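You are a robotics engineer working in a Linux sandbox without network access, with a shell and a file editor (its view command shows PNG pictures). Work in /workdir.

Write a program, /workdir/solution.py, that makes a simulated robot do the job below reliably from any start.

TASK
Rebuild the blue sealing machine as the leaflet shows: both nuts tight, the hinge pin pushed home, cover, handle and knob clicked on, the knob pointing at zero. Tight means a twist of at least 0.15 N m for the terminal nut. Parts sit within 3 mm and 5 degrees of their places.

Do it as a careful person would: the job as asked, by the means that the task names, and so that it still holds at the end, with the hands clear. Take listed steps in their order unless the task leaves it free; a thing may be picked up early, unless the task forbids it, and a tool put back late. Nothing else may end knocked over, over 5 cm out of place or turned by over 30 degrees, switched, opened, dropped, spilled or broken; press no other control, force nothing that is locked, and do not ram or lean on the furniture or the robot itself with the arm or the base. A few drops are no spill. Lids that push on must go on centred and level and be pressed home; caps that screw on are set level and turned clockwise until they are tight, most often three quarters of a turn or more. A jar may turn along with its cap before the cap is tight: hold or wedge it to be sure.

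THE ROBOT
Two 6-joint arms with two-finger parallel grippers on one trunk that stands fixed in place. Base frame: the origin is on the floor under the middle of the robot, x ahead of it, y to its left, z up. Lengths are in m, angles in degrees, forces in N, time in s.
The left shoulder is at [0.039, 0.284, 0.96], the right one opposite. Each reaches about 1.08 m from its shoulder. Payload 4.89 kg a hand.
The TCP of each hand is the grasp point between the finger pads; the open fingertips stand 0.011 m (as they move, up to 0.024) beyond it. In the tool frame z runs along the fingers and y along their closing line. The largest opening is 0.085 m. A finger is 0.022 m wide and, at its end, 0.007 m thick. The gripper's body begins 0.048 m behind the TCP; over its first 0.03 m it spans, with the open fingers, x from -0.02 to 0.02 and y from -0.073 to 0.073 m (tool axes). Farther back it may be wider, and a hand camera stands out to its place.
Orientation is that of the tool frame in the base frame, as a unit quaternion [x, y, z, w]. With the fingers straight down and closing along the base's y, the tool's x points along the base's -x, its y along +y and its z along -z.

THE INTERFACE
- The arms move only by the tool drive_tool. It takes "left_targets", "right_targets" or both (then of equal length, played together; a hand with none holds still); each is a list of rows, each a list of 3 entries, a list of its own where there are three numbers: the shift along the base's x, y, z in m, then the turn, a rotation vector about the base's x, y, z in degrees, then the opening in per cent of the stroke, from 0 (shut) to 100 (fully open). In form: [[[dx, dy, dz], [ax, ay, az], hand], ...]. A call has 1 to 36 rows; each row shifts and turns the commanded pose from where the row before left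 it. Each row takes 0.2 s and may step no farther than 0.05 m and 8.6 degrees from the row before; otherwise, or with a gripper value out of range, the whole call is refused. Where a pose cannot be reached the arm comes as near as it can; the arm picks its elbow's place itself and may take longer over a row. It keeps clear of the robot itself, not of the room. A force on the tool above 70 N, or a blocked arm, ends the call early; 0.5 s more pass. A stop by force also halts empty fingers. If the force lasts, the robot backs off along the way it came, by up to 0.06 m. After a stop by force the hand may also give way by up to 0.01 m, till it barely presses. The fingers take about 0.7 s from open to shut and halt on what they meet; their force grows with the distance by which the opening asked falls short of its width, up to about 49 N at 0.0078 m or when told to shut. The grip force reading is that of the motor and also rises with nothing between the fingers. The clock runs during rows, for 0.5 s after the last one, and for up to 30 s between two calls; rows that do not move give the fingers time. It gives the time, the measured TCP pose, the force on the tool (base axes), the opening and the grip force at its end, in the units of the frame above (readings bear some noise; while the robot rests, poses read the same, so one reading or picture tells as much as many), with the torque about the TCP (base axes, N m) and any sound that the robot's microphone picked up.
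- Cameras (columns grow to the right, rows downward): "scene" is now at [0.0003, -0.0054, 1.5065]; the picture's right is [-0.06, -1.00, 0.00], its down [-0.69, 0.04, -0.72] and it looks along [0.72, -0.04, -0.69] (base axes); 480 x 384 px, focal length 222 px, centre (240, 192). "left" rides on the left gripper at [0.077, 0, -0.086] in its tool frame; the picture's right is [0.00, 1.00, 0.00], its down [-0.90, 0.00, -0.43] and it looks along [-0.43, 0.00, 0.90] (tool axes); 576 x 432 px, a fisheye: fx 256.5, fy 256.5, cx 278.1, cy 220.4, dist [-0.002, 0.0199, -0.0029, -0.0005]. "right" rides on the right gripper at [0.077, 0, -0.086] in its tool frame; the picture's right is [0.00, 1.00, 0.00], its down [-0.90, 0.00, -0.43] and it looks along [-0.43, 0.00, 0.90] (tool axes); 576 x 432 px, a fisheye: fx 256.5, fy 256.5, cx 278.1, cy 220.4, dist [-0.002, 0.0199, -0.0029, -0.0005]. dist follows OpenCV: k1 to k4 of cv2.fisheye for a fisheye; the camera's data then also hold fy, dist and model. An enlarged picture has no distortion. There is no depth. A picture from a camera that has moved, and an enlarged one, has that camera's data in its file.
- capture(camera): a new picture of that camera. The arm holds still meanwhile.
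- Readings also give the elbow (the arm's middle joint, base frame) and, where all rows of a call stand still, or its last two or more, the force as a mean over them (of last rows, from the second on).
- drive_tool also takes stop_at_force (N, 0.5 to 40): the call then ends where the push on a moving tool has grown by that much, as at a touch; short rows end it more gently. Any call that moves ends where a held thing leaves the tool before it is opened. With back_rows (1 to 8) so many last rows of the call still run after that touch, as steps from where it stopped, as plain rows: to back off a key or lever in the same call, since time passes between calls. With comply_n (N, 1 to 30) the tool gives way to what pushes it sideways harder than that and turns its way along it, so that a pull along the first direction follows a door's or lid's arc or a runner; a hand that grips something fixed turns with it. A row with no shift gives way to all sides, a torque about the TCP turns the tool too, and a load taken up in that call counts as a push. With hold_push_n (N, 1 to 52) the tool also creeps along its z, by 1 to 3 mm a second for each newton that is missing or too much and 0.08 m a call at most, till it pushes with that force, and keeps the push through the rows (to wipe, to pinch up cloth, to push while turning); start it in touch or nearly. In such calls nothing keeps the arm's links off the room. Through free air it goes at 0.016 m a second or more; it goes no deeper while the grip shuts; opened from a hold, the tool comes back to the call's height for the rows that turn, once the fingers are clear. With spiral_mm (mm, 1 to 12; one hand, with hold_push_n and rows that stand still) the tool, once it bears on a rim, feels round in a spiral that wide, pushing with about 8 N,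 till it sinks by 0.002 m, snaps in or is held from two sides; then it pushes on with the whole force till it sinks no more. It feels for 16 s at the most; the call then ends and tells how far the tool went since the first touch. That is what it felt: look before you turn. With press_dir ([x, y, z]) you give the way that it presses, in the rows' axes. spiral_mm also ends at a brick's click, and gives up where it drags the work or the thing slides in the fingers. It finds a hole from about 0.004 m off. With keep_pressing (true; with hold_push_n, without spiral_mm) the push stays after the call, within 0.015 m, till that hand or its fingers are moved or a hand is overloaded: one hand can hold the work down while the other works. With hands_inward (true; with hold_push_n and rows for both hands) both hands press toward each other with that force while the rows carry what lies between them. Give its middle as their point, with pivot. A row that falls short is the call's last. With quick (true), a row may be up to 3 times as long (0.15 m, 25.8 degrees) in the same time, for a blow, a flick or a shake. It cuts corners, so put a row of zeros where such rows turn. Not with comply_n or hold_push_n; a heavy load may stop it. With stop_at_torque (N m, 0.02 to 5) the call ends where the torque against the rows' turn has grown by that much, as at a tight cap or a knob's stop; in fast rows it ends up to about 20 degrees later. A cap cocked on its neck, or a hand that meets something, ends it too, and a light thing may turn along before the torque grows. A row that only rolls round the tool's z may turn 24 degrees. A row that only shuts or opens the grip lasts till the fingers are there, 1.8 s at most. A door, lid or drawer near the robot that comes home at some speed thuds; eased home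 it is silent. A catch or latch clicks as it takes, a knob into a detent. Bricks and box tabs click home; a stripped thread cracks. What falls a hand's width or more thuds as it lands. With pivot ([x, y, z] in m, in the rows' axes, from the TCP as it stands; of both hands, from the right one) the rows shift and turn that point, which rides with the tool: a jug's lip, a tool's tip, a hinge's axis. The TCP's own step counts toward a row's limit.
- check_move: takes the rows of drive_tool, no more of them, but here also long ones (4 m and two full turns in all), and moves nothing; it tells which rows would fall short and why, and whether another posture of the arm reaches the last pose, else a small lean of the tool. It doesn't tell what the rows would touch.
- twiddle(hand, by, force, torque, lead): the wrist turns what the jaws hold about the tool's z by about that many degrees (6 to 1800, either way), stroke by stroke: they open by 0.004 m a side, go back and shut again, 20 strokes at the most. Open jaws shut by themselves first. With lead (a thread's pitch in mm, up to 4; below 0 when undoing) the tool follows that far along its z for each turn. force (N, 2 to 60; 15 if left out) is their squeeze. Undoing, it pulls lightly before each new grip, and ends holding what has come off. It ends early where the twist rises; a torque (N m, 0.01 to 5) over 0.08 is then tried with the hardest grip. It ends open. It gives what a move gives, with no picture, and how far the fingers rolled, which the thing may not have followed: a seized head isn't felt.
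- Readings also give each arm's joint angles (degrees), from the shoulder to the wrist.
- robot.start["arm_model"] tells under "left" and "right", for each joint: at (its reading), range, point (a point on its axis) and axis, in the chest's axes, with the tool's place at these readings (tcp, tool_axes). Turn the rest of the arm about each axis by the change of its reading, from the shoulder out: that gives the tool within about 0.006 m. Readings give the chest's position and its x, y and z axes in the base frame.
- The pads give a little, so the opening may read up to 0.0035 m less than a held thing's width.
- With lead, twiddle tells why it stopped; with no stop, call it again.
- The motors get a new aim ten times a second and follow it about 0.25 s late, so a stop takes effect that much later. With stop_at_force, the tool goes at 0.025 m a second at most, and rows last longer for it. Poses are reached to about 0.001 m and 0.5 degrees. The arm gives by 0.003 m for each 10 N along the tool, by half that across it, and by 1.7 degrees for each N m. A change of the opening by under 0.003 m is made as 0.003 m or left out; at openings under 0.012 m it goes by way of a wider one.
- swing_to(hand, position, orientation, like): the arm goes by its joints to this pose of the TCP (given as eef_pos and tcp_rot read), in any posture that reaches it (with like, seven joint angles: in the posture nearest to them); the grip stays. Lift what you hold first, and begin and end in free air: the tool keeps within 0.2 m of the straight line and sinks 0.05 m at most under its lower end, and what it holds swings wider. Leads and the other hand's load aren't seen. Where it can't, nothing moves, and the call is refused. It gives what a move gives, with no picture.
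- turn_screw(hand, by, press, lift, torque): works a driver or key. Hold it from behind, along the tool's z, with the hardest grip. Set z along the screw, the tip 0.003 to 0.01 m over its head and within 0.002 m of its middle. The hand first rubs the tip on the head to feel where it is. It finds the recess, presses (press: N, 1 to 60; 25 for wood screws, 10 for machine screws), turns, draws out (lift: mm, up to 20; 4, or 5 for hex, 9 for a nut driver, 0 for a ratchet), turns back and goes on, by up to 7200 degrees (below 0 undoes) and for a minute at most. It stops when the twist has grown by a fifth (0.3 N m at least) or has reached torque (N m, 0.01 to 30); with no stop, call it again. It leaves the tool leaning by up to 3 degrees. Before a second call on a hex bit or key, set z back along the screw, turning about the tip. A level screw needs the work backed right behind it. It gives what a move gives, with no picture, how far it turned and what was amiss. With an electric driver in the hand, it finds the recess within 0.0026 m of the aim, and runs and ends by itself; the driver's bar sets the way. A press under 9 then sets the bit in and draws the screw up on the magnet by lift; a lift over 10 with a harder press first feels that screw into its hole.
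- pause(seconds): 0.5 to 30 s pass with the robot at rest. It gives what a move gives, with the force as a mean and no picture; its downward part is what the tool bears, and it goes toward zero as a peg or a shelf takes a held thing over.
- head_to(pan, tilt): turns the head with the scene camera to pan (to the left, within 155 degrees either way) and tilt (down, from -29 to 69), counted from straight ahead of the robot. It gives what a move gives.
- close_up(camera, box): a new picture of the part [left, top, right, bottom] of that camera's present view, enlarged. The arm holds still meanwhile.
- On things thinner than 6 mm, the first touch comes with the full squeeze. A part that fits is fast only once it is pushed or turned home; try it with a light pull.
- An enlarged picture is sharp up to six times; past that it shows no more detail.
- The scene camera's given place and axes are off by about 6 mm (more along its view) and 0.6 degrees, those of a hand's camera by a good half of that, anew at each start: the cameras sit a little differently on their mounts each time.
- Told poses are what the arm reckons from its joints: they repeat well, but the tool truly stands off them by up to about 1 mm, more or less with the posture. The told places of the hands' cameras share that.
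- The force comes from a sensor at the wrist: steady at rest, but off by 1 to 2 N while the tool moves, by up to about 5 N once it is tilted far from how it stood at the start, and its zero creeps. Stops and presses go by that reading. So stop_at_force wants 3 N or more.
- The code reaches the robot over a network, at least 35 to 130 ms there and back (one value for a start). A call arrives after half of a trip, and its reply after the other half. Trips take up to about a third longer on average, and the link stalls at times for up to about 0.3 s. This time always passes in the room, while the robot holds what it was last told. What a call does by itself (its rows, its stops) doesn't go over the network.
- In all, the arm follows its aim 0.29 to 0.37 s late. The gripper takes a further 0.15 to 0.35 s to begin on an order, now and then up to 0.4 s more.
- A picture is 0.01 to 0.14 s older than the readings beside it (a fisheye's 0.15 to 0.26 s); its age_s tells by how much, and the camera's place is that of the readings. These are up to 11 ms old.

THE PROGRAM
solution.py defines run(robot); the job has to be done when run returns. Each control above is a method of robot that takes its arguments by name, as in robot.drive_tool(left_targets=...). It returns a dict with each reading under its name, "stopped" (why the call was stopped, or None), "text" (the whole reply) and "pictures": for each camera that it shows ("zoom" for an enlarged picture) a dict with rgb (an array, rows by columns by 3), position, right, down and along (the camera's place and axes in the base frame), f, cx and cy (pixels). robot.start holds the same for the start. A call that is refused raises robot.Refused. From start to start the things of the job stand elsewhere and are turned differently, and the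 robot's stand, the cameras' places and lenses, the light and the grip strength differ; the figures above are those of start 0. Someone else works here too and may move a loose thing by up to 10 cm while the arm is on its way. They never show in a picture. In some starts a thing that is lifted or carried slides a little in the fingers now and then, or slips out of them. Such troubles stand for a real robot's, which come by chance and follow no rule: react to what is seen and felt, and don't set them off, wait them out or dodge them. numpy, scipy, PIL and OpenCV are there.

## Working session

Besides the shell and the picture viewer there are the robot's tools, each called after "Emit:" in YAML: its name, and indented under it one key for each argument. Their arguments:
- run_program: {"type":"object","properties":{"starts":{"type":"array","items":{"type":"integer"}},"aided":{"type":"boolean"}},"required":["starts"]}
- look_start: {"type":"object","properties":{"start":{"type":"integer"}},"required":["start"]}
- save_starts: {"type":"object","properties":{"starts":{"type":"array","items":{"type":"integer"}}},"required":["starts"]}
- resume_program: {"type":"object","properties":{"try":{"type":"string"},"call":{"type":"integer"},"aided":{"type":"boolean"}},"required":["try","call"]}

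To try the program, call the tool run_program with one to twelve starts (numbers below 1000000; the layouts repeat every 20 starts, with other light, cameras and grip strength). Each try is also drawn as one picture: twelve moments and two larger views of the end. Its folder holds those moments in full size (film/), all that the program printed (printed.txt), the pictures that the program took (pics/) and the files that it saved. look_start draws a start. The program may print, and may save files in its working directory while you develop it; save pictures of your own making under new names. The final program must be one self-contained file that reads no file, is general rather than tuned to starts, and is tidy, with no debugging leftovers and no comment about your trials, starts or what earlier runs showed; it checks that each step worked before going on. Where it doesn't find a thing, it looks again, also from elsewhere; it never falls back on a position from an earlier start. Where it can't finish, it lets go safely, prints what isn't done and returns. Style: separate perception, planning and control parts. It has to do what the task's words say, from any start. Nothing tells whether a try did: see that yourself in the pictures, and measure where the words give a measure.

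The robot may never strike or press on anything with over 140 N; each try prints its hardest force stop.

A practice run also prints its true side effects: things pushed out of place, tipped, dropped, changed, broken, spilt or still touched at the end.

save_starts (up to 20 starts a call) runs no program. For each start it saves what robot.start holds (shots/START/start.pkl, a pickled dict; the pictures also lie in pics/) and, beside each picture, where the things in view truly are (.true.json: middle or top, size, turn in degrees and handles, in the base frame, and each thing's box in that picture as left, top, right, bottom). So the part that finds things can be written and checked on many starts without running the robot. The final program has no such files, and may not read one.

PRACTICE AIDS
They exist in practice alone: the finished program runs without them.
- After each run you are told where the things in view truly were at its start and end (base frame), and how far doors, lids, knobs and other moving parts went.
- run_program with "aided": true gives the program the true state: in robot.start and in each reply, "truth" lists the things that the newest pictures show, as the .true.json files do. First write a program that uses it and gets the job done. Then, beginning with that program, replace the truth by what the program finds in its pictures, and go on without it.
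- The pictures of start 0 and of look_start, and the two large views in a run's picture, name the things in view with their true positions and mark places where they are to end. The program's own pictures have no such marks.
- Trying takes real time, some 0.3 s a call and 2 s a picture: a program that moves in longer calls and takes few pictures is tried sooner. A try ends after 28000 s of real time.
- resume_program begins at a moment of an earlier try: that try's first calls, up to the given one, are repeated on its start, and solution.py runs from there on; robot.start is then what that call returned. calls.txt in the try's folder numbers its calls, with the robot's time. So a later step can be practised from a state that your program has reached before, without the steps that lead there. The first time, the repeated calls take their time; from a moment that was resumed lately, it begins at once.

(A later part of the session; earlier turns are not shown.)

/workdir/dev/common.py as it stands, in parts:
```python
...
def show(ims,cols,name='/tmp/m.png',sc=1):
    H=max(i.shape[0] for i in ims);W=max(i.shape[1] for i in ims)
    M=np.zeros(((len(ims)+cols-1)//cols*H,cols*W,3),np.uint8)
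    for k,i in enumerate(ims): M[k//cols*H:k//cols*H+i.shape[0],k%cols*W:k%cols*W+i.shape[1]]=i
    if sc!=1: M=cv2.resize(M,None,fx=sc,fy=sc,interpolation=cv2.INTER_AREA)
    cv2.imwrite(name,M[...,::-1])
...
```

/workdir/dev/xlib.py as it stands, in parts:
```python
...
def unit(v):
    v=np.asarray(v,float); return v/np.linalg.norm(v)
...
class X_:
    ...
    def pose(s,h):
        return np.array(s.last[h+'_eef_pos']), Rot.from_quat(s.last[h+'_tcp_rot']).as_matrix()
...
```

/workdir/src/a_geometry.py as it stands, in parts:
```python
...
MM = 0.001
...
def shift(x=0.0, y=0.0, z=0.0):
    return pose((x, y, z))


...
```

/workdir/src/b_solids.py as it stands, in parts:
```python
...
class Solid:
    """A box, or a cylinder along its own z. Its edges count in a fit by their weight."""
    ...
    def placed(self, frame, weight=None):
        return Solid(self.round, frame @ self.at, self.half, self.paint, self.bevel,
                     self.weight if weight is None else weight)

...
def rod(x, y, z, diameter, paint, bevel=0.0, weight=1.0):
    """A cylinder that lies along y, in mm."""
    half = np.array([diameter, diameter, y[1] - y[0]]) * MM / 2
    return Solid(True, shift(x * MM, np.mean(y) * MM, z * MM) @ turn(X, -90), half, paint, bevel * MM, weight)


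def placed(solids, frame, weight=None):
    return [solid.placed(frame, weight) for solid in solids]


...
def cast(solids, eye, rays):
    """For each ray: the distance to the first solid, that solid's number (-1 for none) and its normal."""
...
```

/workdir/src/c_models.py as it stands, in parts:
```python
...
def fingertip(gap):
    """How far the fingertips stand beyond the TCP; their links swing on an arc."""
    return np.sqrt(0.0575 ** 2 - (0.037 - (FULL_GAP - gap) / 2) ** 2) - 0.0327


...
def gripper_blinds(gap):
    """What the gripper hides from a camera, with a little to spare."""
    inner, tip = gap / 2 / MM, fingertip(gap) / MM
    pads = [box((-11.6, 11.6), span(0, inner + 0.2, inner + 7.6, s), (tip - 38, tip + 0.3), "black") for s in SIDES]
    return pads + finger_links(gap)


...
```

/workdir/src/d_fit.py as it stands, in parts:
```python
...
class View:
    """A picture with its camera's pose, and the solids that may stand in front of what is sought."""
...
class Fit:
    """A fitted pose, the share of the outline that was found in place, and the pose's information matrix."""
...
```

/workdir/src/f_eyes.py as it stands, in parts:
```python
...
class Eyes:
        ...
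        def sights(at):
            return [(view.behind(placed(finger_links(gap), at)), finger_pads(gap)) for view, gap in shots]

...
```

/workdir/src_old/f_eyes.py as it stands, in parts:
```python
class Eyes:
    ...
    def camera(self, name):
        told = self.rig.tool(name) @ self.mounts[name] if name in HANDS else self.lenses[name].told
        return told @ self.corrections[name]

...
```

```bash
cd /workdir && awk '$1>=563 && $1<=620' runs/027_start0/log.txt | grep "^ *[0-9]* *[0-9]*       " | cut -c1-110; grep -c run_down runs/027_start0/log.txt; grep run_down runs/027_start0/log.txt | awk '{printf "%s ",$6}'
```

```text
 565  922       -24.7 0.5 -2.1 -0.0 0.2 0.2 F 0 0 0 M 0.03 0.09 0.01 gap 25.8
 566  923       -22.8 -0.1 -1.7 -0.0 0.2 0.2 F 0 0 0 M 0.00 0.15 0.02 gap 25.8
 567  924       -20.9 -0.2 -1.8 -0.0 0.2 0.2 F 0 0 0 M 0.02 0.08 0.01 gap 25.8
 568  924       -19.0 0.1 -1.6 -0.0 0.2 0.2 F 0 0 -0 M -0.02 0.11 0.01 gap 25.8
 569  925       -16.9 -0.1 -1.2 -0.0 0.2 0.2 F 0 1 -0 M -0.04 0.08 0.01 gap 25.8
 570  926       -15.0 -0.4 -1.6 -0.0 0.2 0.2 F 0 1 0 M -0.09 0.10 0.00 gap 25.8
 571  927       -12.6 0.6 -0.8 -0.0 0.2 0.2 F 1 0 -0 M 0.04 0.14 0.01 gap 25.8
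 572  928       -10.7 0.3 -1.2 -0.0 0.2 0.2 F 0 1 -0 M -0.06 0.11 0.01 gap 25.8
 573  929       -8.8 0.1 -0.3 -0.0 0.2 0.2 F -0 0 -0 M 0.04 0.03 -0.01 gap 25.8
 574  930       -6.9 0.6 -0.6 -0.0 0.2 0.2 F 0 1 0 M -0.04 0.11 -0.01 gap 25.8
 575  931       -4.8 0.5 -0.1 -0.0 0.2 0.2 F 1 0 -0 M 0.04 0.14 0.02 gap 25.8
 576  932       -2.8 0.1 0.4 -0.0 0.2 0.2 F 0 -0 -0 M 0.06 0.11 0.01 gap 25.8
 577  933       -0.9 0.6 0.3 -0.0 0.2 0.2 F -0 1 -0 M -0.08 0.09 -0.01 gap 25.8
 578  934       0.1 0.5 -0.2 -0.0 0.2 0.2 F -0 0 0 M 0.00 0.02 0.01 gap 25.8
 581  937       3.5 0.7 -14.0 0.2 -5.2 -0.1 F 0 -0 1 M 0.06 0.09 0.02 gap 25.8
 582  938       3.7 0.6 -14.5 0.1 -5.3 -0.1 F -0 -0 1 M 0.02 0.03 0.02 gap 25.8
 583  939       3.7 0.5 -14.3 0.1 -5.3 -0.1 F 0 -0 2 M -0.10 0.05 0.02 gap 25.8
 584  940       4.0 0.6 -14.7 0.1 -5.5 -0.1 F 0 0 3 M -0.25 0.05 0.05 gap 25.8
 585  940        F 0 0 3 M -0.21 0.07 0.06 gap 25.8
 612  978       107.8 -41.9 -63.8 0.4 -0.4 -24.7 F 0 -0 -0 M 0.07 0.12 0.02 gap 15.6
 613  979       107.7 -41.9 -65.0 0.4 -0.4 -24.7 F -0 -0 1 M 0.06 0.09 0.02 gap 15.6
 614  980       108.1 -40.9 -66.6 0.4 -0.4 -24.7 F -0 -0 0 M 0.07 0.08 0.02 gap 15.6
 615  981       108.0 -40.9 -66.7 0.6 -0.5 -24.7 F -0 -1 2 M 0.07 -0.06 0.02 gap 15.6
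 616  982       108.0 -40.9 -66.7 0.6 -0.5 -24.7 F -2 -0 6 M 0.02 -0.07 0.01 gap 15.6
 617  983        F -0 -0 0 M 0.05 0.01 0.02 gap 15.6
36
3 4 5 5 2 3 5 5 5 5 5 5 4 5 5 5 5 16 17 17 4 4 5 5 5 4 5 5 4 5 5 6 5 4 6 5 
```

```bash
cd /workdir && sed -i 's/half = np.array(\[diameter, diameter, y\[1\] - y\[0\]\])/half = np.array([diameter, diameter, abs(y[1] - y[0])])/' src/b_solids.py && cat >> dev/common.py <<'E'
def loadfit(f):
    sl,guess,belief,a,k,fit=pickle.load(open(f,'rb')); sights=[]
    for d,so in sl:
        v=View.__new__(View); v.__dict__.update(d); v.rgb=cv2.imdecode(d['rgb'],1); v.blinds=[Solid(**s) for s in d['blinds']]; sights.append((v,[Solid(**s) for s in so]))
    return sights,guess,belief,a,k,Fit(**fit)
def tool_gap(v):
    a,b=v.blinds[:2]; gap=np.linalg.norm(a.at[:3,3]-b.at[:3,3])-7.8*MM
    return pose((a.at[:3,3]+b.at[:3,3])/2,a.at[:3,:3])@shift(z=-(fingertip(gap)-18.85*MM)),gap
def rays_of(v):
    px=np.stack(np.meshgrid(np.arange(v.size[0]),np.arange(v.size[1])),-1).reshape(-1,2); q=(px+.5-v.centre)/v.focal
    if v.lens is None: return unit(np.c_[q,np.ones(len(q))])@v.camera[:3,:3].T
    A=np.linspace(0,1.7,500); B=A*(1+sum(k*A**(2*n+2) for n,k in enumerate(v.lens))); a=np.interp(np.linalg.norm(q,axis=1),B,A)
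    return np.c_[unit(q)*np.sin(a)[:,None],np.cos(a)]@v.camera[:3,:3].T
E
cat > dev/t16.py <<'E'
exec(open('/workdir/dev/common.py').read())
ims=[]
for f in ['026_start0/f021_held','027_start0/f034_held','027_start0/f001_loose','026_start0/f006_fit_body']:
    v=loadfit('/workdir/runs/'+f+'.pkl')[0][0][0]; T,gap=tool_gap(v); print(gap)
    m=(cast(placed(gripper_blinds(gap),T),v.eye,rays_of(v))[1]>=0).reshape(v.rgb.shape[:2]).astype(np.uint8)
    im=cv2.resize((255*(v.rgb/255.)**.55).astype(np.uint8),None,fx=2,fy=2,interpolation=cv2.INTER_CUBIC)
    cv2.drawContours(im,cv2.findContours(cv2.resize(m,None,fx=2,fy=2),cv2.RETR_LIST,cv2.CHAIN_APPROX_NONE)[0],-1,(255,0,0),1)
    ims.append(im[460:,100:1000])
show(ims,2)
E
python3 dev/t16.py
```

```text
0.004799999999999936
0.015600000000000001
0.039100000000000024
0.0853
```

View /tmp/m.png

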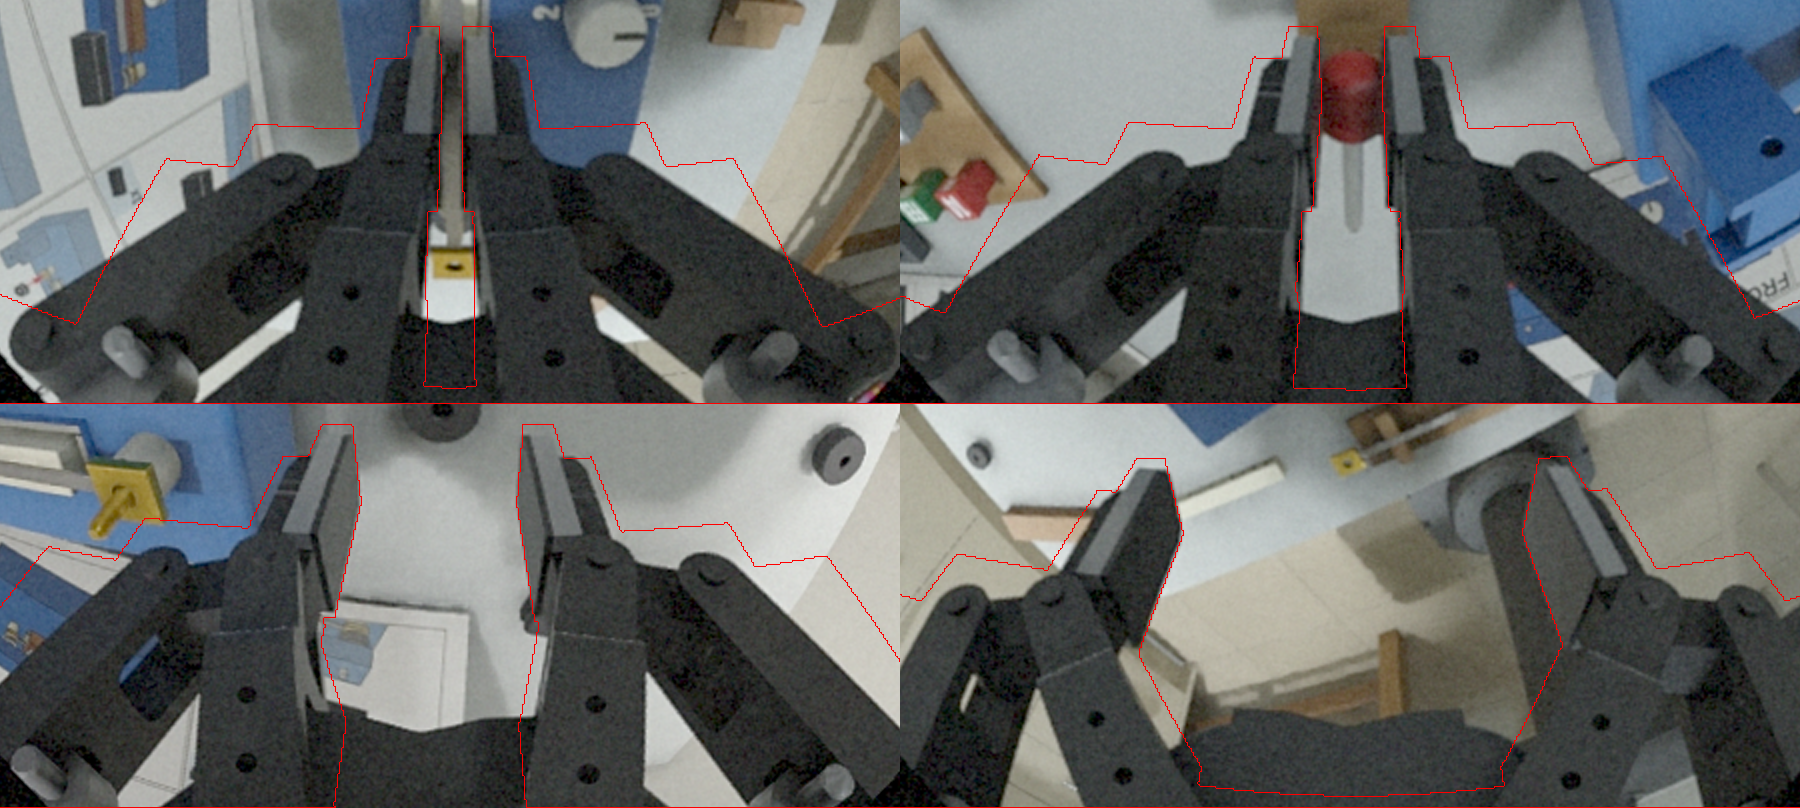

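```bash
cd /workdir && ls && cat build.sh && wc -l src/*.py dev/log.py && cat resume.txt
```

```text
build.sh
dev
pics
resume.txt
runs
shots
solution.py
src
src_old
start0
#!/bin/bash
cd /workdir; cat src/*.py "$@" > solution.py
    91 src/a_geometry.py
   164 src/b_solids.py
   219 src/c_models.py
   211 src/d_fit.py
   204 src/e_find.py
   150 src/f_eyes.py
   343 src/g_plan.py
   183 src/h_control.py
   513 src/i_task.py
    83 dev/log.py
  2161 total
/workdir/runs/026_start0/state_first_nut.pkl
```

```bash
cd /workdir && cat src/a_geometry.py src/b_solids.py src/c_models.py
```

```text
import copy
import itertools
from dataclasses import dataclass, field, replace

import cv2
import numpy as np
from scipy.spatial import cKDTree
from scipy.spatial.transform import Rotation

MM = 0.001
HANDS = ("left", "right")
X, Y, Z = np.eye(3)


# ======================================================================
# Geometry: a pose is a 4 x 4 matrix, lengths are in m, angles in degrees
# ======================================================================

def unit(v):
    v = np.asarray(v, float)
    return v / np.maximum(np.linalg.norm(v, axis=-1, keepdims=True), 1e-12)


def pose(position=(0, 0, 0), rotation=None):
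    matrix = np.eye(4)
    matrix[:3, 3] = position
    if rotation is not None:
        matrix[:3, :3] = rotation
    return matrix


def shift(x=0.0, y=0.0, z=0.0):
    return pose((x, y, z))


def turn(axis, degrees):
    return pose(rotation=cv2.Rodrigues(np.radians(degrees) * np.asarray(axis, float))[0])


def inverse(matrix):
    return pose(-matrix[:3, :3].T @ matrix[:3, 3], matrix[:3, :3].T)


def apply(matrix, points):
    return np.asarray(points, float) @ matrix[:3, :3].T + matrix[:3, 3]


def nudge(step):
    """The pose of a small step: a shift in m, then a rotation vector in radians."""
    return pose(step[:3], cv2.Rodrigues(np.asarray(step[3:], float))[0])


def step_of(matrix):
    """The reverse of nudge."""
    return np.r_[matrix[:3, 3], Rotation.from_matrix(matrix[:3, :3]).as_rotvec()]


def apart(a, b):
    """The distance and the angle between two poses."""
    step = step_of(inverse(a) @ b)
    return np.linalg.norm(step[:3]), np.degrees(np.linalg.norm(step[3:]))


def heading(matrix):
    return np.degrees(np.arctan2(matrix[1, 0], matrix[0, 0]))


def level(matrix):
    """The upright pose with the same place and heading."""
    return pose(matrix[:3, 3]) @ turn(Z, heading(matrix))


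def wrap(degrees):
    return (degrees + 180.0) % 360.0 - 180.0


def grid(*spans):
    """Every combination of the given values, a row each."""
    return np.array(list(itertools.product(*spans)), float)


def between(a, b, share):
    """The pose that share of the way from a to b."""
    return a @ nudge(share * step_of(inverse(a) @ b))


def moved(matrix, offset):
    """The same pose shifted along the base's axes."""
    return pose(offset) @ matrix


# ======================================================================
# Shapes: boxes and cylinders, their outlines and what a ray meets
# ======================================================================

@dataclass
class Solid:
    """A box, or a cylinder along its own z. Its edges count in a fit by their weight."""
    round: bool
    at: np.ndarray
    half: np.ndarray
    paint: str
    bevel: float = 0.0
    weight: float = 1.0

    def placed(self, frame, weight=None):
        return Solid(self.round, frame @ self.at, self.half, self.paint, self.bevel,
                     self.weight if weight is None else weight)

    def distance(self, points):
        """Signed distance of points from the surface."""
        local = (points - self.at[:3, 3]) @ self.at[:3, :3]
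        if self.round:
            out = np.stack([np.hypot(local[..., 0], local[..., 1]) - self.half[0],
                            np.abs(local[..., 2]) - self.half[2]], -1)
        else:
            out = np.abs(local) - self.half
        return np.linalg.norm(np.maximum(out, 0), axis=-1) + np.minimum(out.max(-1), 0)

    def hit(self, eye, rays):
        """How far each ray goes until it enters (inf if never), and the surface's normal there."""
        start = (eye - self.at[:3, 3]) @ self.at[:3, :3]
        way = rays @ self.at[:3, :3]
        way = np.where(np.abs(way) < 1e-9, 1e-9, way)
        middle, spread = -start / way, self.half / np.abs(way)
        near, far = middle - spread, middle + spread
        if self.round:
            a = way[:, 0] ** 2 + way[:, 1] ** 2
            b = way[:, :2] @ start[:2]
            square = b * b - a * (start[:2] @ start[:2] - self.half[0] ** 2)
            root = np.sqrt(np.maximum(square, 0))
            near[:, :2] = np.where(square > 0, (-b - root) / a, np.inf)[:, None]
            far[:, :2] = ((-b + root) / a)[:, None]
        enter = near.max(1)
        met = (enter < far.min(1)) & (enter > 0)
        normals = np.eye(3)[near.argmax(1)]
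        if self.round:
            wall = met & (normals[:, 2] == 0)
            normals[wall] = unit((start + enter[wall, None] * way[wall]) * (X + Y))
        return np.where(met, enter, np.inf), normals @ self.at[:3, :3].T

    def edges(self, eye, spacing):
        """Points, with tangents, on the edges that face the eye."""
        eye = (eye - self.at[:3, 3]) @ self.at[:3, :3]
        core = self.half - self.bevel
        lines = []
        if self.round:
            count = int(np.clip(2 * np.pi * core[0] / spacing, 20, 90))
            angle = (np.arange(count) + 0.5) * 2 * np.pi / count
            out = np.c_[np.cos(angle), np.sin(angle), 0 * angle]
            for sign in (-1, 1):
                lines.append((out * core[0] + sign * core[2] * Z, np.cross(Z, out), out, sign * Z + 0 * out))
            away = np.hypot(eye[0], eye[1])
            if away > self.half[0] and core[2] > MM:
                along = _spaced(core[2], spacing)[:, None] * Z
                for sign in (-1, 1):
                    angle = np.arctan2(eye[1], eye[0]) + sign * np.arccos(self.half[0] / away)
                    sides = [np.array([np.cos(angle + a), np.sin(angle + a), 0]) + 0 * along for a in (-0.5, 0, 0.5)]
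                    lines.append((along + sides[1] * core[0], Z + 0 * along, sides[0], sides[2]))
        else:
            for k, (a, b, c) in enumerate(((X, Y, Z), (Y, Z, X), (Z, X, Y))):
                along = _spaced(core[k], spacing)[:, None] * a
                for s, t in itertools.product((-1, 1), repeat=2):
                    lines.append((along + (s * b + t * c) * core, a + 0 * along, s * b + 0 * along, t * c + 0 * along))
        points, tangents, first, second = (np.concatenate(column) for column in zip(*lines))
        sight = eye - points
        seen = [(face * sight).sum(1) > self.bevel for face in (first, second)]
        rim = seen[0] != seen[1]
        keep = rim | (seen[0] & seen[1] & (self.bevel < 0.8 * MM))
        corner = unit(first + second)
        side = unit(np.cross(tangents, sight))
        side *= np.sign((side * corner).sum(1))[:, None]
        points = points + self.bevel * np.where(rim[:, None], side, corner)
        return apply(self.at, points[keep]), tangents[keep] @ self.at[:3, :3].T


def _spaced(half, spacing):
    count = int(np.clip(2 * half / spacing, 0 if half < MM else 2, 60))
    return ((np.arange(count) + 0.5) / max(count, 1) * 2 - 1) * half


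def box(x, y, z, paint, bevel=0.0, weight=1.0):
    """A box from its spans in mm."""
    spans = np.array([x, y, z], float) * MM
    return Solid(False, pose(spans.mean(1)), np.abs(spans[:, 1] - spans[:, 0]) / 2, paint, bevel * MM, weight)


def post(x, y, z, diameter, paint, bevel=0.0, weight=1.0):
    """An upright cylinder, in mm."""
    half = np.array([diameter, diameter, z[1] - z[0]]) * MM / 2
    return Solid(True, shift(x * MM, y * MM, np.mean(z) * MM), half, paint, bevel * MM, weight)


def rod(x, y, z, diameter, paint, bevel=0.0, weight=1.0):
    """A cylinder that lies along y, in mm."""
    half = np.array([diameter, diameter, abs(y[1] - y[0])]) * MM / 2
    return Solid(True, shift(x * MM, np.mean(y) * MM, z * MM) @ turn(X, -90), half, paint, bevel * MM, weight)


def placed(solids, frame, weight=None):
    return [solid.placed(frame, weight) for solid in solids]


def corners_of(solids, margin=0.0):
    """The corners of the box round the solids."""
    signs = grid((-1, 1), (-1, 1), (-1, 1))
    points = np.concatenate([apply(solid.at, signs * solid.half) for solid in solids])
    return grid(*zip(points.min(0) - margin, points.max(0) + margin))


def cast(solids, eye, rays):
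    """For each ray: the distance to the first solid, that solid's number (-1 for none) and its normal."""
    depth = np.full(len(rays), np.inf)
    index = np.full(len(rays), -1)
    face = np.zeros((len(rays), 3))
    for number, solid in enumerate(solids):
        reach, side = solid.hit(eye, rays)
        nearer = reach < depth - 1e-6
        depth[nearer], index[nearer], face[nearer] = reach[nearer], number, side[nearer]
    return depth, index, face


@dataclass
class Outline:
    """Visible edge points of a shape, in the shape's frame."""
    points: np.ndarray
    tangents: np.ndarray
    weights: np.ndarray
    owners: np.ndarray


def outline(solids, eye, spacing, others=()):
    """The edges of solids that the eye sees, where the others do not hide them."""
    rows = []
    for number, solid in enumerate(solids):
        if solid.weight > 0:
            points, tangents = solid.edges(eye, spacing)
            rows.append((points, tangents, np.full(len(points), solid.weight), np.full(len(points), number)))
    points, tangents, weights, owners = (np.concatenate(column) for column in zip(*rows))
    sight = points - eye
    reach = np.linalg.norm(sight, axis=1)
    side = unit(np.cross(tangents, sight))
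    scene = list(solids) + list(others)
    paints = np.array([solid.paint for solid in scene] + [""])
    (depth_a, solid_a, face_a), (depth_b, solid_b, face_b) = (
        cast(scene, eye, unit(sight + sign * 0.25 * MM * side)) for sign in (-1, 1))
    own = (solid_a == owners) | (solid_b == owners)
    hidden = ((solid_a != owners) & (depth_a < reach - MM)) | ((solid_b != owners) & (depth_b < reach - MM))
    level = np.abs(np.minimum(depth_a, 9) - np.minimum(depth_b, 9)) < 2 * MM
    flush = np.abs((face_a * face_b).sum(1)) > 0.95
    seam = (paints[solid_a] == paints[solid_b]) & flush & level & (solid_a != solid_b)
    keep = own & ~hidden & ~seam
    return Outline(points[keep], tangents[keep], weights[keep], owners[keep])


# ======================================================================
# Models of the machine, its parts, their rests and the gripper (in mm)
# The body's x runs toward the hinge, its y from the dial to the back.
# ======================================================================

DECK, LINE, MIDDLE = 49.15, 16.1, -27.0
STUDS = (-110.0, 56.0)
SHAFT = (-30.0, -30.9)
HINGE = (109.9, 92.5)
CHEEK = 19.6
PEGS = (-104.6, -68.6)
SIDES = (-1, 1)


def span(centre, near, far, side=1):
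    return centre + side * near, centre + side * far


def spot(x, y, z):
    return shift(x * MM, y * MM, z * MM)


BODY = [
    box((-134.4, 134.4), (-54.5, 54.5), (3.5, DECK), "blue", 3.0, 0.3),
    *(box(span(MIDDLE, -63.5, 63.5), span(LINE, 8.46, 10.55, s), (DECK, DECK + 4), "steel") for s in SIDES),
    *(box(span(MIDDLE, 61.4, 63.5, s), span(LINE, -8.46, 8.46), (DECK, DECK + 4), "steel") for s in SIDES),
    *(post(x, LINE, (DECK, DECK + 12.1), 16.0, "white") for x in STUDS),
    *(post(x, LINE, (DECK, DECK + 29.3), 4.9, "brass", 1.2) for x in STUDS),
    post(*SHAFT, (DECK - 2, DECK + 8.8), 5.8, "steel"),
    *(box((97.0, 128.8), span(LINE, 13.56, CHEEK, s), (DECK - 2, 103.0), "blue", 0.5) for s in SIDES),
    box((97.0, 127.8), span(LINE, -13.56, 13.56), (DECK - 2, 82.6), "blue", 0.5),
    box((124.0, 127.8), span(LINE, -13.56, 13.56), (80.0, 92.4), "blue", 0.5),
    *(rod(HINGE[0], span(LINE, CHEEK - 0.05, CHEEK + 0.05, s), HINGE[1], 6.8, "hole", 0, 0.5) for s in SIDES),
]

KNOB = [
    post(0, 0, (0.3, 8.6), 24.0, "white", 0.8),
    post(0, 0, (6.0, 16.1), 23.3, "white", 1.2),
    box((-1.27, 1.27), (-10.9, -0.9), (16.1, 16.3), "black"),
]

BAR = [box((-59.9, 59.9), (-7, 7), (0, 11.9), "cream", 0.5)]

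STRIP = [
    box((-74, 74), (-2.5, 2.5), (0.3, 1.1), "steel"),
    *(box(span(0, 74, 92, s), (-7.9, 7.9), (0.2, 3.85), "brass", 0.3) for s in SIDES),
    *(post(83 * s, 0, (3.85, 3.9), 6.5, "hole") for s in SIDES),
]

NUT = [
    post(0, 0, (4.1, 12.3), 23.3, "black", 0.5),
    post(0, 0, (0, 4.1), 14.0, "black", 0.3, 0.0),
    post(0, 0, (12.3, 12.35), 5.8, "hole", 0, 0.5),
]

COVER = [
    box((-57.9, 57.9), (-13.4, 13.4), (14.3, 15.9), "tan", 0.3),
    *(box((-57.9, 57.9), span(0, 11.2, 13.4, s), (0, 14.3), "tan", 0.3) for s in SIDES),
]

ARM = [
    box((-121.5, 100.7), (-12.83, 12.83), (18.4, 35.9), "blue", 1.5),
    box((100.7, 120.0), (-12.95, 12.95), (18.4, 35.9), "blue", 0.3),
    box((-81.4, 35.4), (-10.9, 10.9), (6.5, 18.4), "steel", 0.3),
    box((-81.4, 35.4), (-10.8, 10.8), (0.2, 6.5), "red", 0.3),
    *(post(x, 0, (33, 41.0), 6.9, "steel") for x in PEGS),
    *(rod(110, span(0, 12.9, 13.0, s), 27.35, 6.7, "hole") for s in SIDES),
]

PIN = [
    rod(0, (-32.0, -13.7), 0, 16.0, "red", 1.5),
    rod(0, (-16.0, 27.5), 0, 6.0, "steel"),
    rod(0, (27.5, 32.0), 0, 2.5, "steel", 1.0, 0.0),
]

HANDLE = [
    box((-33.7, 33.7), (-17.6, 17.6), (5.8, 15.0), "black", 2.5),
    box((-33.9, 33.9), (-17.95, 17.95), (0, 5.8), "black", 0.5),
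]

STRIP_REST = [
    box((-75, 75), (-20, 20), (0, 4.2), "tan", 0.3),
    *(box(span(0, 45, 55, s), (-20, 20), (4.2, 15.6), "tan", 0.3) for s in SIDES),
]

PIN_REST = [
    box((-20, 20), (-37.5, 37.5), (0, 5.3), "tan", 0.3),
    *(box(span(0, 3, 12, s), span(y, -4, 4), (5.3, 26.6), "tan", 0.3) for s in SIDES for y in (-6, 22)),
]

# The leaflet stands like a tent. Its frame lies under the middle of its front edge, with y to the back.
LEAFLET = [
    box((-210, 210), (0, 3), (0, 306), "white").placed(turn(X, -30)),
    box((-210, 210), (-3, 0), (0, 268), "white", 0, 0.0).placed(spot(0, 190, 0) @ turn(X, 8)),
]
WALL = [box((-2000, 2000), (205, 600), (-500, 2000), "white")]

FULL_GAP = 0.0853
FINGERS_DOWN = turn(Y, 180)


def fingertip(gap):
    """How far the fingertips stand beyond the TCP; their links swing on an arc."""
    return np.sqrt(0.0575 ** 2 - (0.037 - (FULL_GAP - gap) / 2) ** 2) - 0.0327


def finger_pads(gap):
    """The two pads with their round corners, in the tool's frame."""
    inner, tip, solids = gap / 2 / MM, fingertip(gap) / MM, []
    for s in SIDES:
        for near, far, paint in ((0, 1.5, "black"), (1.5, 6.6, "grey")):
            y = sorted(span(0, inner + near, inner + far, s))
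            solids += [box((-11, 11), y, (tip - 37.2, tip - 5.3), paint),
                       box((-5.7, 5.7), y, (tip - 6.3, tip), paint),
                       *(rod(5.7 * t, y, tip - 5.3, 10.6, paint) for t in SIDES)]
    return solids


def finger_links(gap):
    """Rough bounds of what carries the pads, in the tool's frame."""
    inner, tip = gap / 2 / MM, fingertip(gap) / MM
    solids = [box((-24, 28), (-75, 75), (-130, -66), "black")]
    for s in SIDES:
        solids += [box((-8.5, 8.5), span(0, inner + 6.6, inner + 15, s), (tip - 45, tip - 9), "black"),
                   box((-13, 13), span(0, inner + 2.2, inner + 34, s), (tip - 60, tip - 39), "black"),
                   box((-20, 20), span(0, min(inner, 4 + inner / 2) + 2, inner + 42, s), (-80, tip - 57), "black")]
    return solids


def gripper_blinds(gap):
    """What the gripper hides from a camera, with a little to spare."""
    inner, tip = gap / 2 / MM, fingertip(gap) / MM
    pads = [box((-11.6, 11.6), span(0, inner + 0.2, inner + 7.6, s), (tip - 38, tip + 0.3), "black") for s in SIDES]
    return pads + finger_links(gap)


def hand_spheres(gap):
    """Spheres (x, y, z, radius) round the hand and its camera, in the tool's frame."""
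    inner, tip = gap / 2 / MM, fingertip(gap) / MM
    spheres = [(0, 0, -66, 22), (0, 0, -110, 50), (0, 0, -150, 52), (0, 0, -195, 58),
               (82, 0, -92, 30), (52, 0, -110, 28), (-44, 0, -102, 28)]
    for s in SIDES:
        spheres += [(x, s * (inner + 3.3), tip - 3.3, 3.3) for x in (-6.7, 0, 6.7)]
        spheres += [(x, s * (inner + 3.3), tip - z, 3.3) for x in (-7.7, 0, 7.7) for z in (8, 14, 21, 28, 35)]
        spheres += [(x, s * (inner + 9), tip - z, 6) for x in (-3, 3) for z in (17, 27, 37)]
        spheres += [(0, s * (inner + 16), tip - 50, 14), (0, s * 27, -66, 22), (0, s * 53, -68, 22)]
    return np.array(spheres) * MM


@dataclass
class Grip:
    """One way to take a part: its width there, the lowest height of the fingertips, and where the pads may lie (mm)."""
    width: float
    floor: float
    yaws: tuple = (0,)
    spots: tuple = ((0, 0),)
    lean: float = 40
    cost: float = 0.0


@dataclass
class Part:
    """A part and how it goes into the machine. Lengths are in mm.

    Its seat is given on the body, or on the part that carries it. alike lists the turns that
    leave it the same, and probes are its mating features. It goes in along way for depth, to
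    its seat changed by poise, and may stop short of that by slack.
    """
    name: str
    solids: list
    seat: np.ndarray
    alike: list
    grips: list
    probes: tuple
    depth: float
    slack: float = 2.8
    clicks: bool = False
    round: bool = False
    way: tuple = (0, 0, -1)
    poise: np.ndarray = field(default_factory=pose)
    rest: list = field(default_factory=list)
    raised: float = 0.0
    carrier: str = None


def along_x(*places):
    return tuple((x, 0) for x in places)


ALL_ROUND = tuple(range(0, 360, 15))
ONE_WAY = [pose()]
EITHER_END = [pose(), turn(Z, 180)]
PITCH, FREE_TURNS = 0.8, 5.0

PARTS = {part.name: part for part in (
    Part("knob", KNOB, spot(*SHAFT, DECK), ONE_WAY, [Grip(24, 3, ALL_ROUND)], ((0, 0, 5),), 9,
         clicks=True, round=True),
    Part("bar", BAR, spot(MIDDLE, LINE, DECK), EITHER_END, [Grip(14, 5, spots=along_x(0, -20, 20))],
         ((55, 0, 0), (-55, 0, 0)), 4, 2.0),
    Part("strip", STRIP, spot(MIDDLE, LINE, DECK + 12), EITHER_END,
         [Grip(5, -2.5, spots=along_x(0, -14, 14, -27, 27), lean=30)], ((83, 0, 0), (-83, 0, 0)), 14.8, 3.3,
         poise=spot(0, 0, 2.7), rest=STRIP_REST, raised=15.9),
    *(Part(name, NUT, spot(x, LINE, DECK + 16), [turn(Z, a) for a in ALL_ROUND], [Grip(23.3, 2.5)], ((0, 0, 3),),
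           9.5, 3.0, round=True, poise=spot(0, 0, PITCH * FREE_TURNS))
      for name, x in zip(("first nut", "second nut"), STUDS)),
    Part("cover", COVER, spot(MIDDLE, LINE, DECK + 0.1), EITHER_END, [Grip(26.8, 4, spots=along_x(0, -15, 15))],
         ((55, 0, 0), (-55, 0, 0)), 13.5, clicks=True),
    Part("arm", ARM, spot(HINGE[0] - 110, LINE, HINGE[1] - 27.35), ONE_WAY,
         [Grip(25.7, 19, (180,), along_x(15, 0, 30, -15)), Grip(25.7, 19, (0,), along_x(15, 0, 30, -15), cost=1.5)],
         ((112, 0, 27),), 23.5, 8.0, way=(1, 0, 0), poise=spot(110, 0, 31) @ turn(Y, 5) @ spot(-110, 0, -27)),
    Part("pin", PIN, spot(HINGE[0], LINE - CHEEK + 13.7, HINGE[1]), [turn(Y, a) for a in (0, -10, 10, -20, 20)],
         [Grip(16, -7.5, (90,), ((0, -26.5), (0, -30))), Grip(16, -7.5, (270,), ((0, -26.5), (0, -30)), cost=1.0)],
         ((0, 30, 0), (0, -20, 0)), 45.7, way=(0, 1, 0), rest=PIN_REST, raised=25.2),
    Part("handle", HANDLE, spot(np.mean(PEGS), 0, 35.9), EITHER_END,
         [Grip(35.9, 3, spots=along_x(0, -10, 10)), Grip(67.8, 3, (90,), cost=2.0)], ((18, 0, 0), (-18, 0, 0)),
         5.3, clicks=True, carrier="arm"),
)}
```

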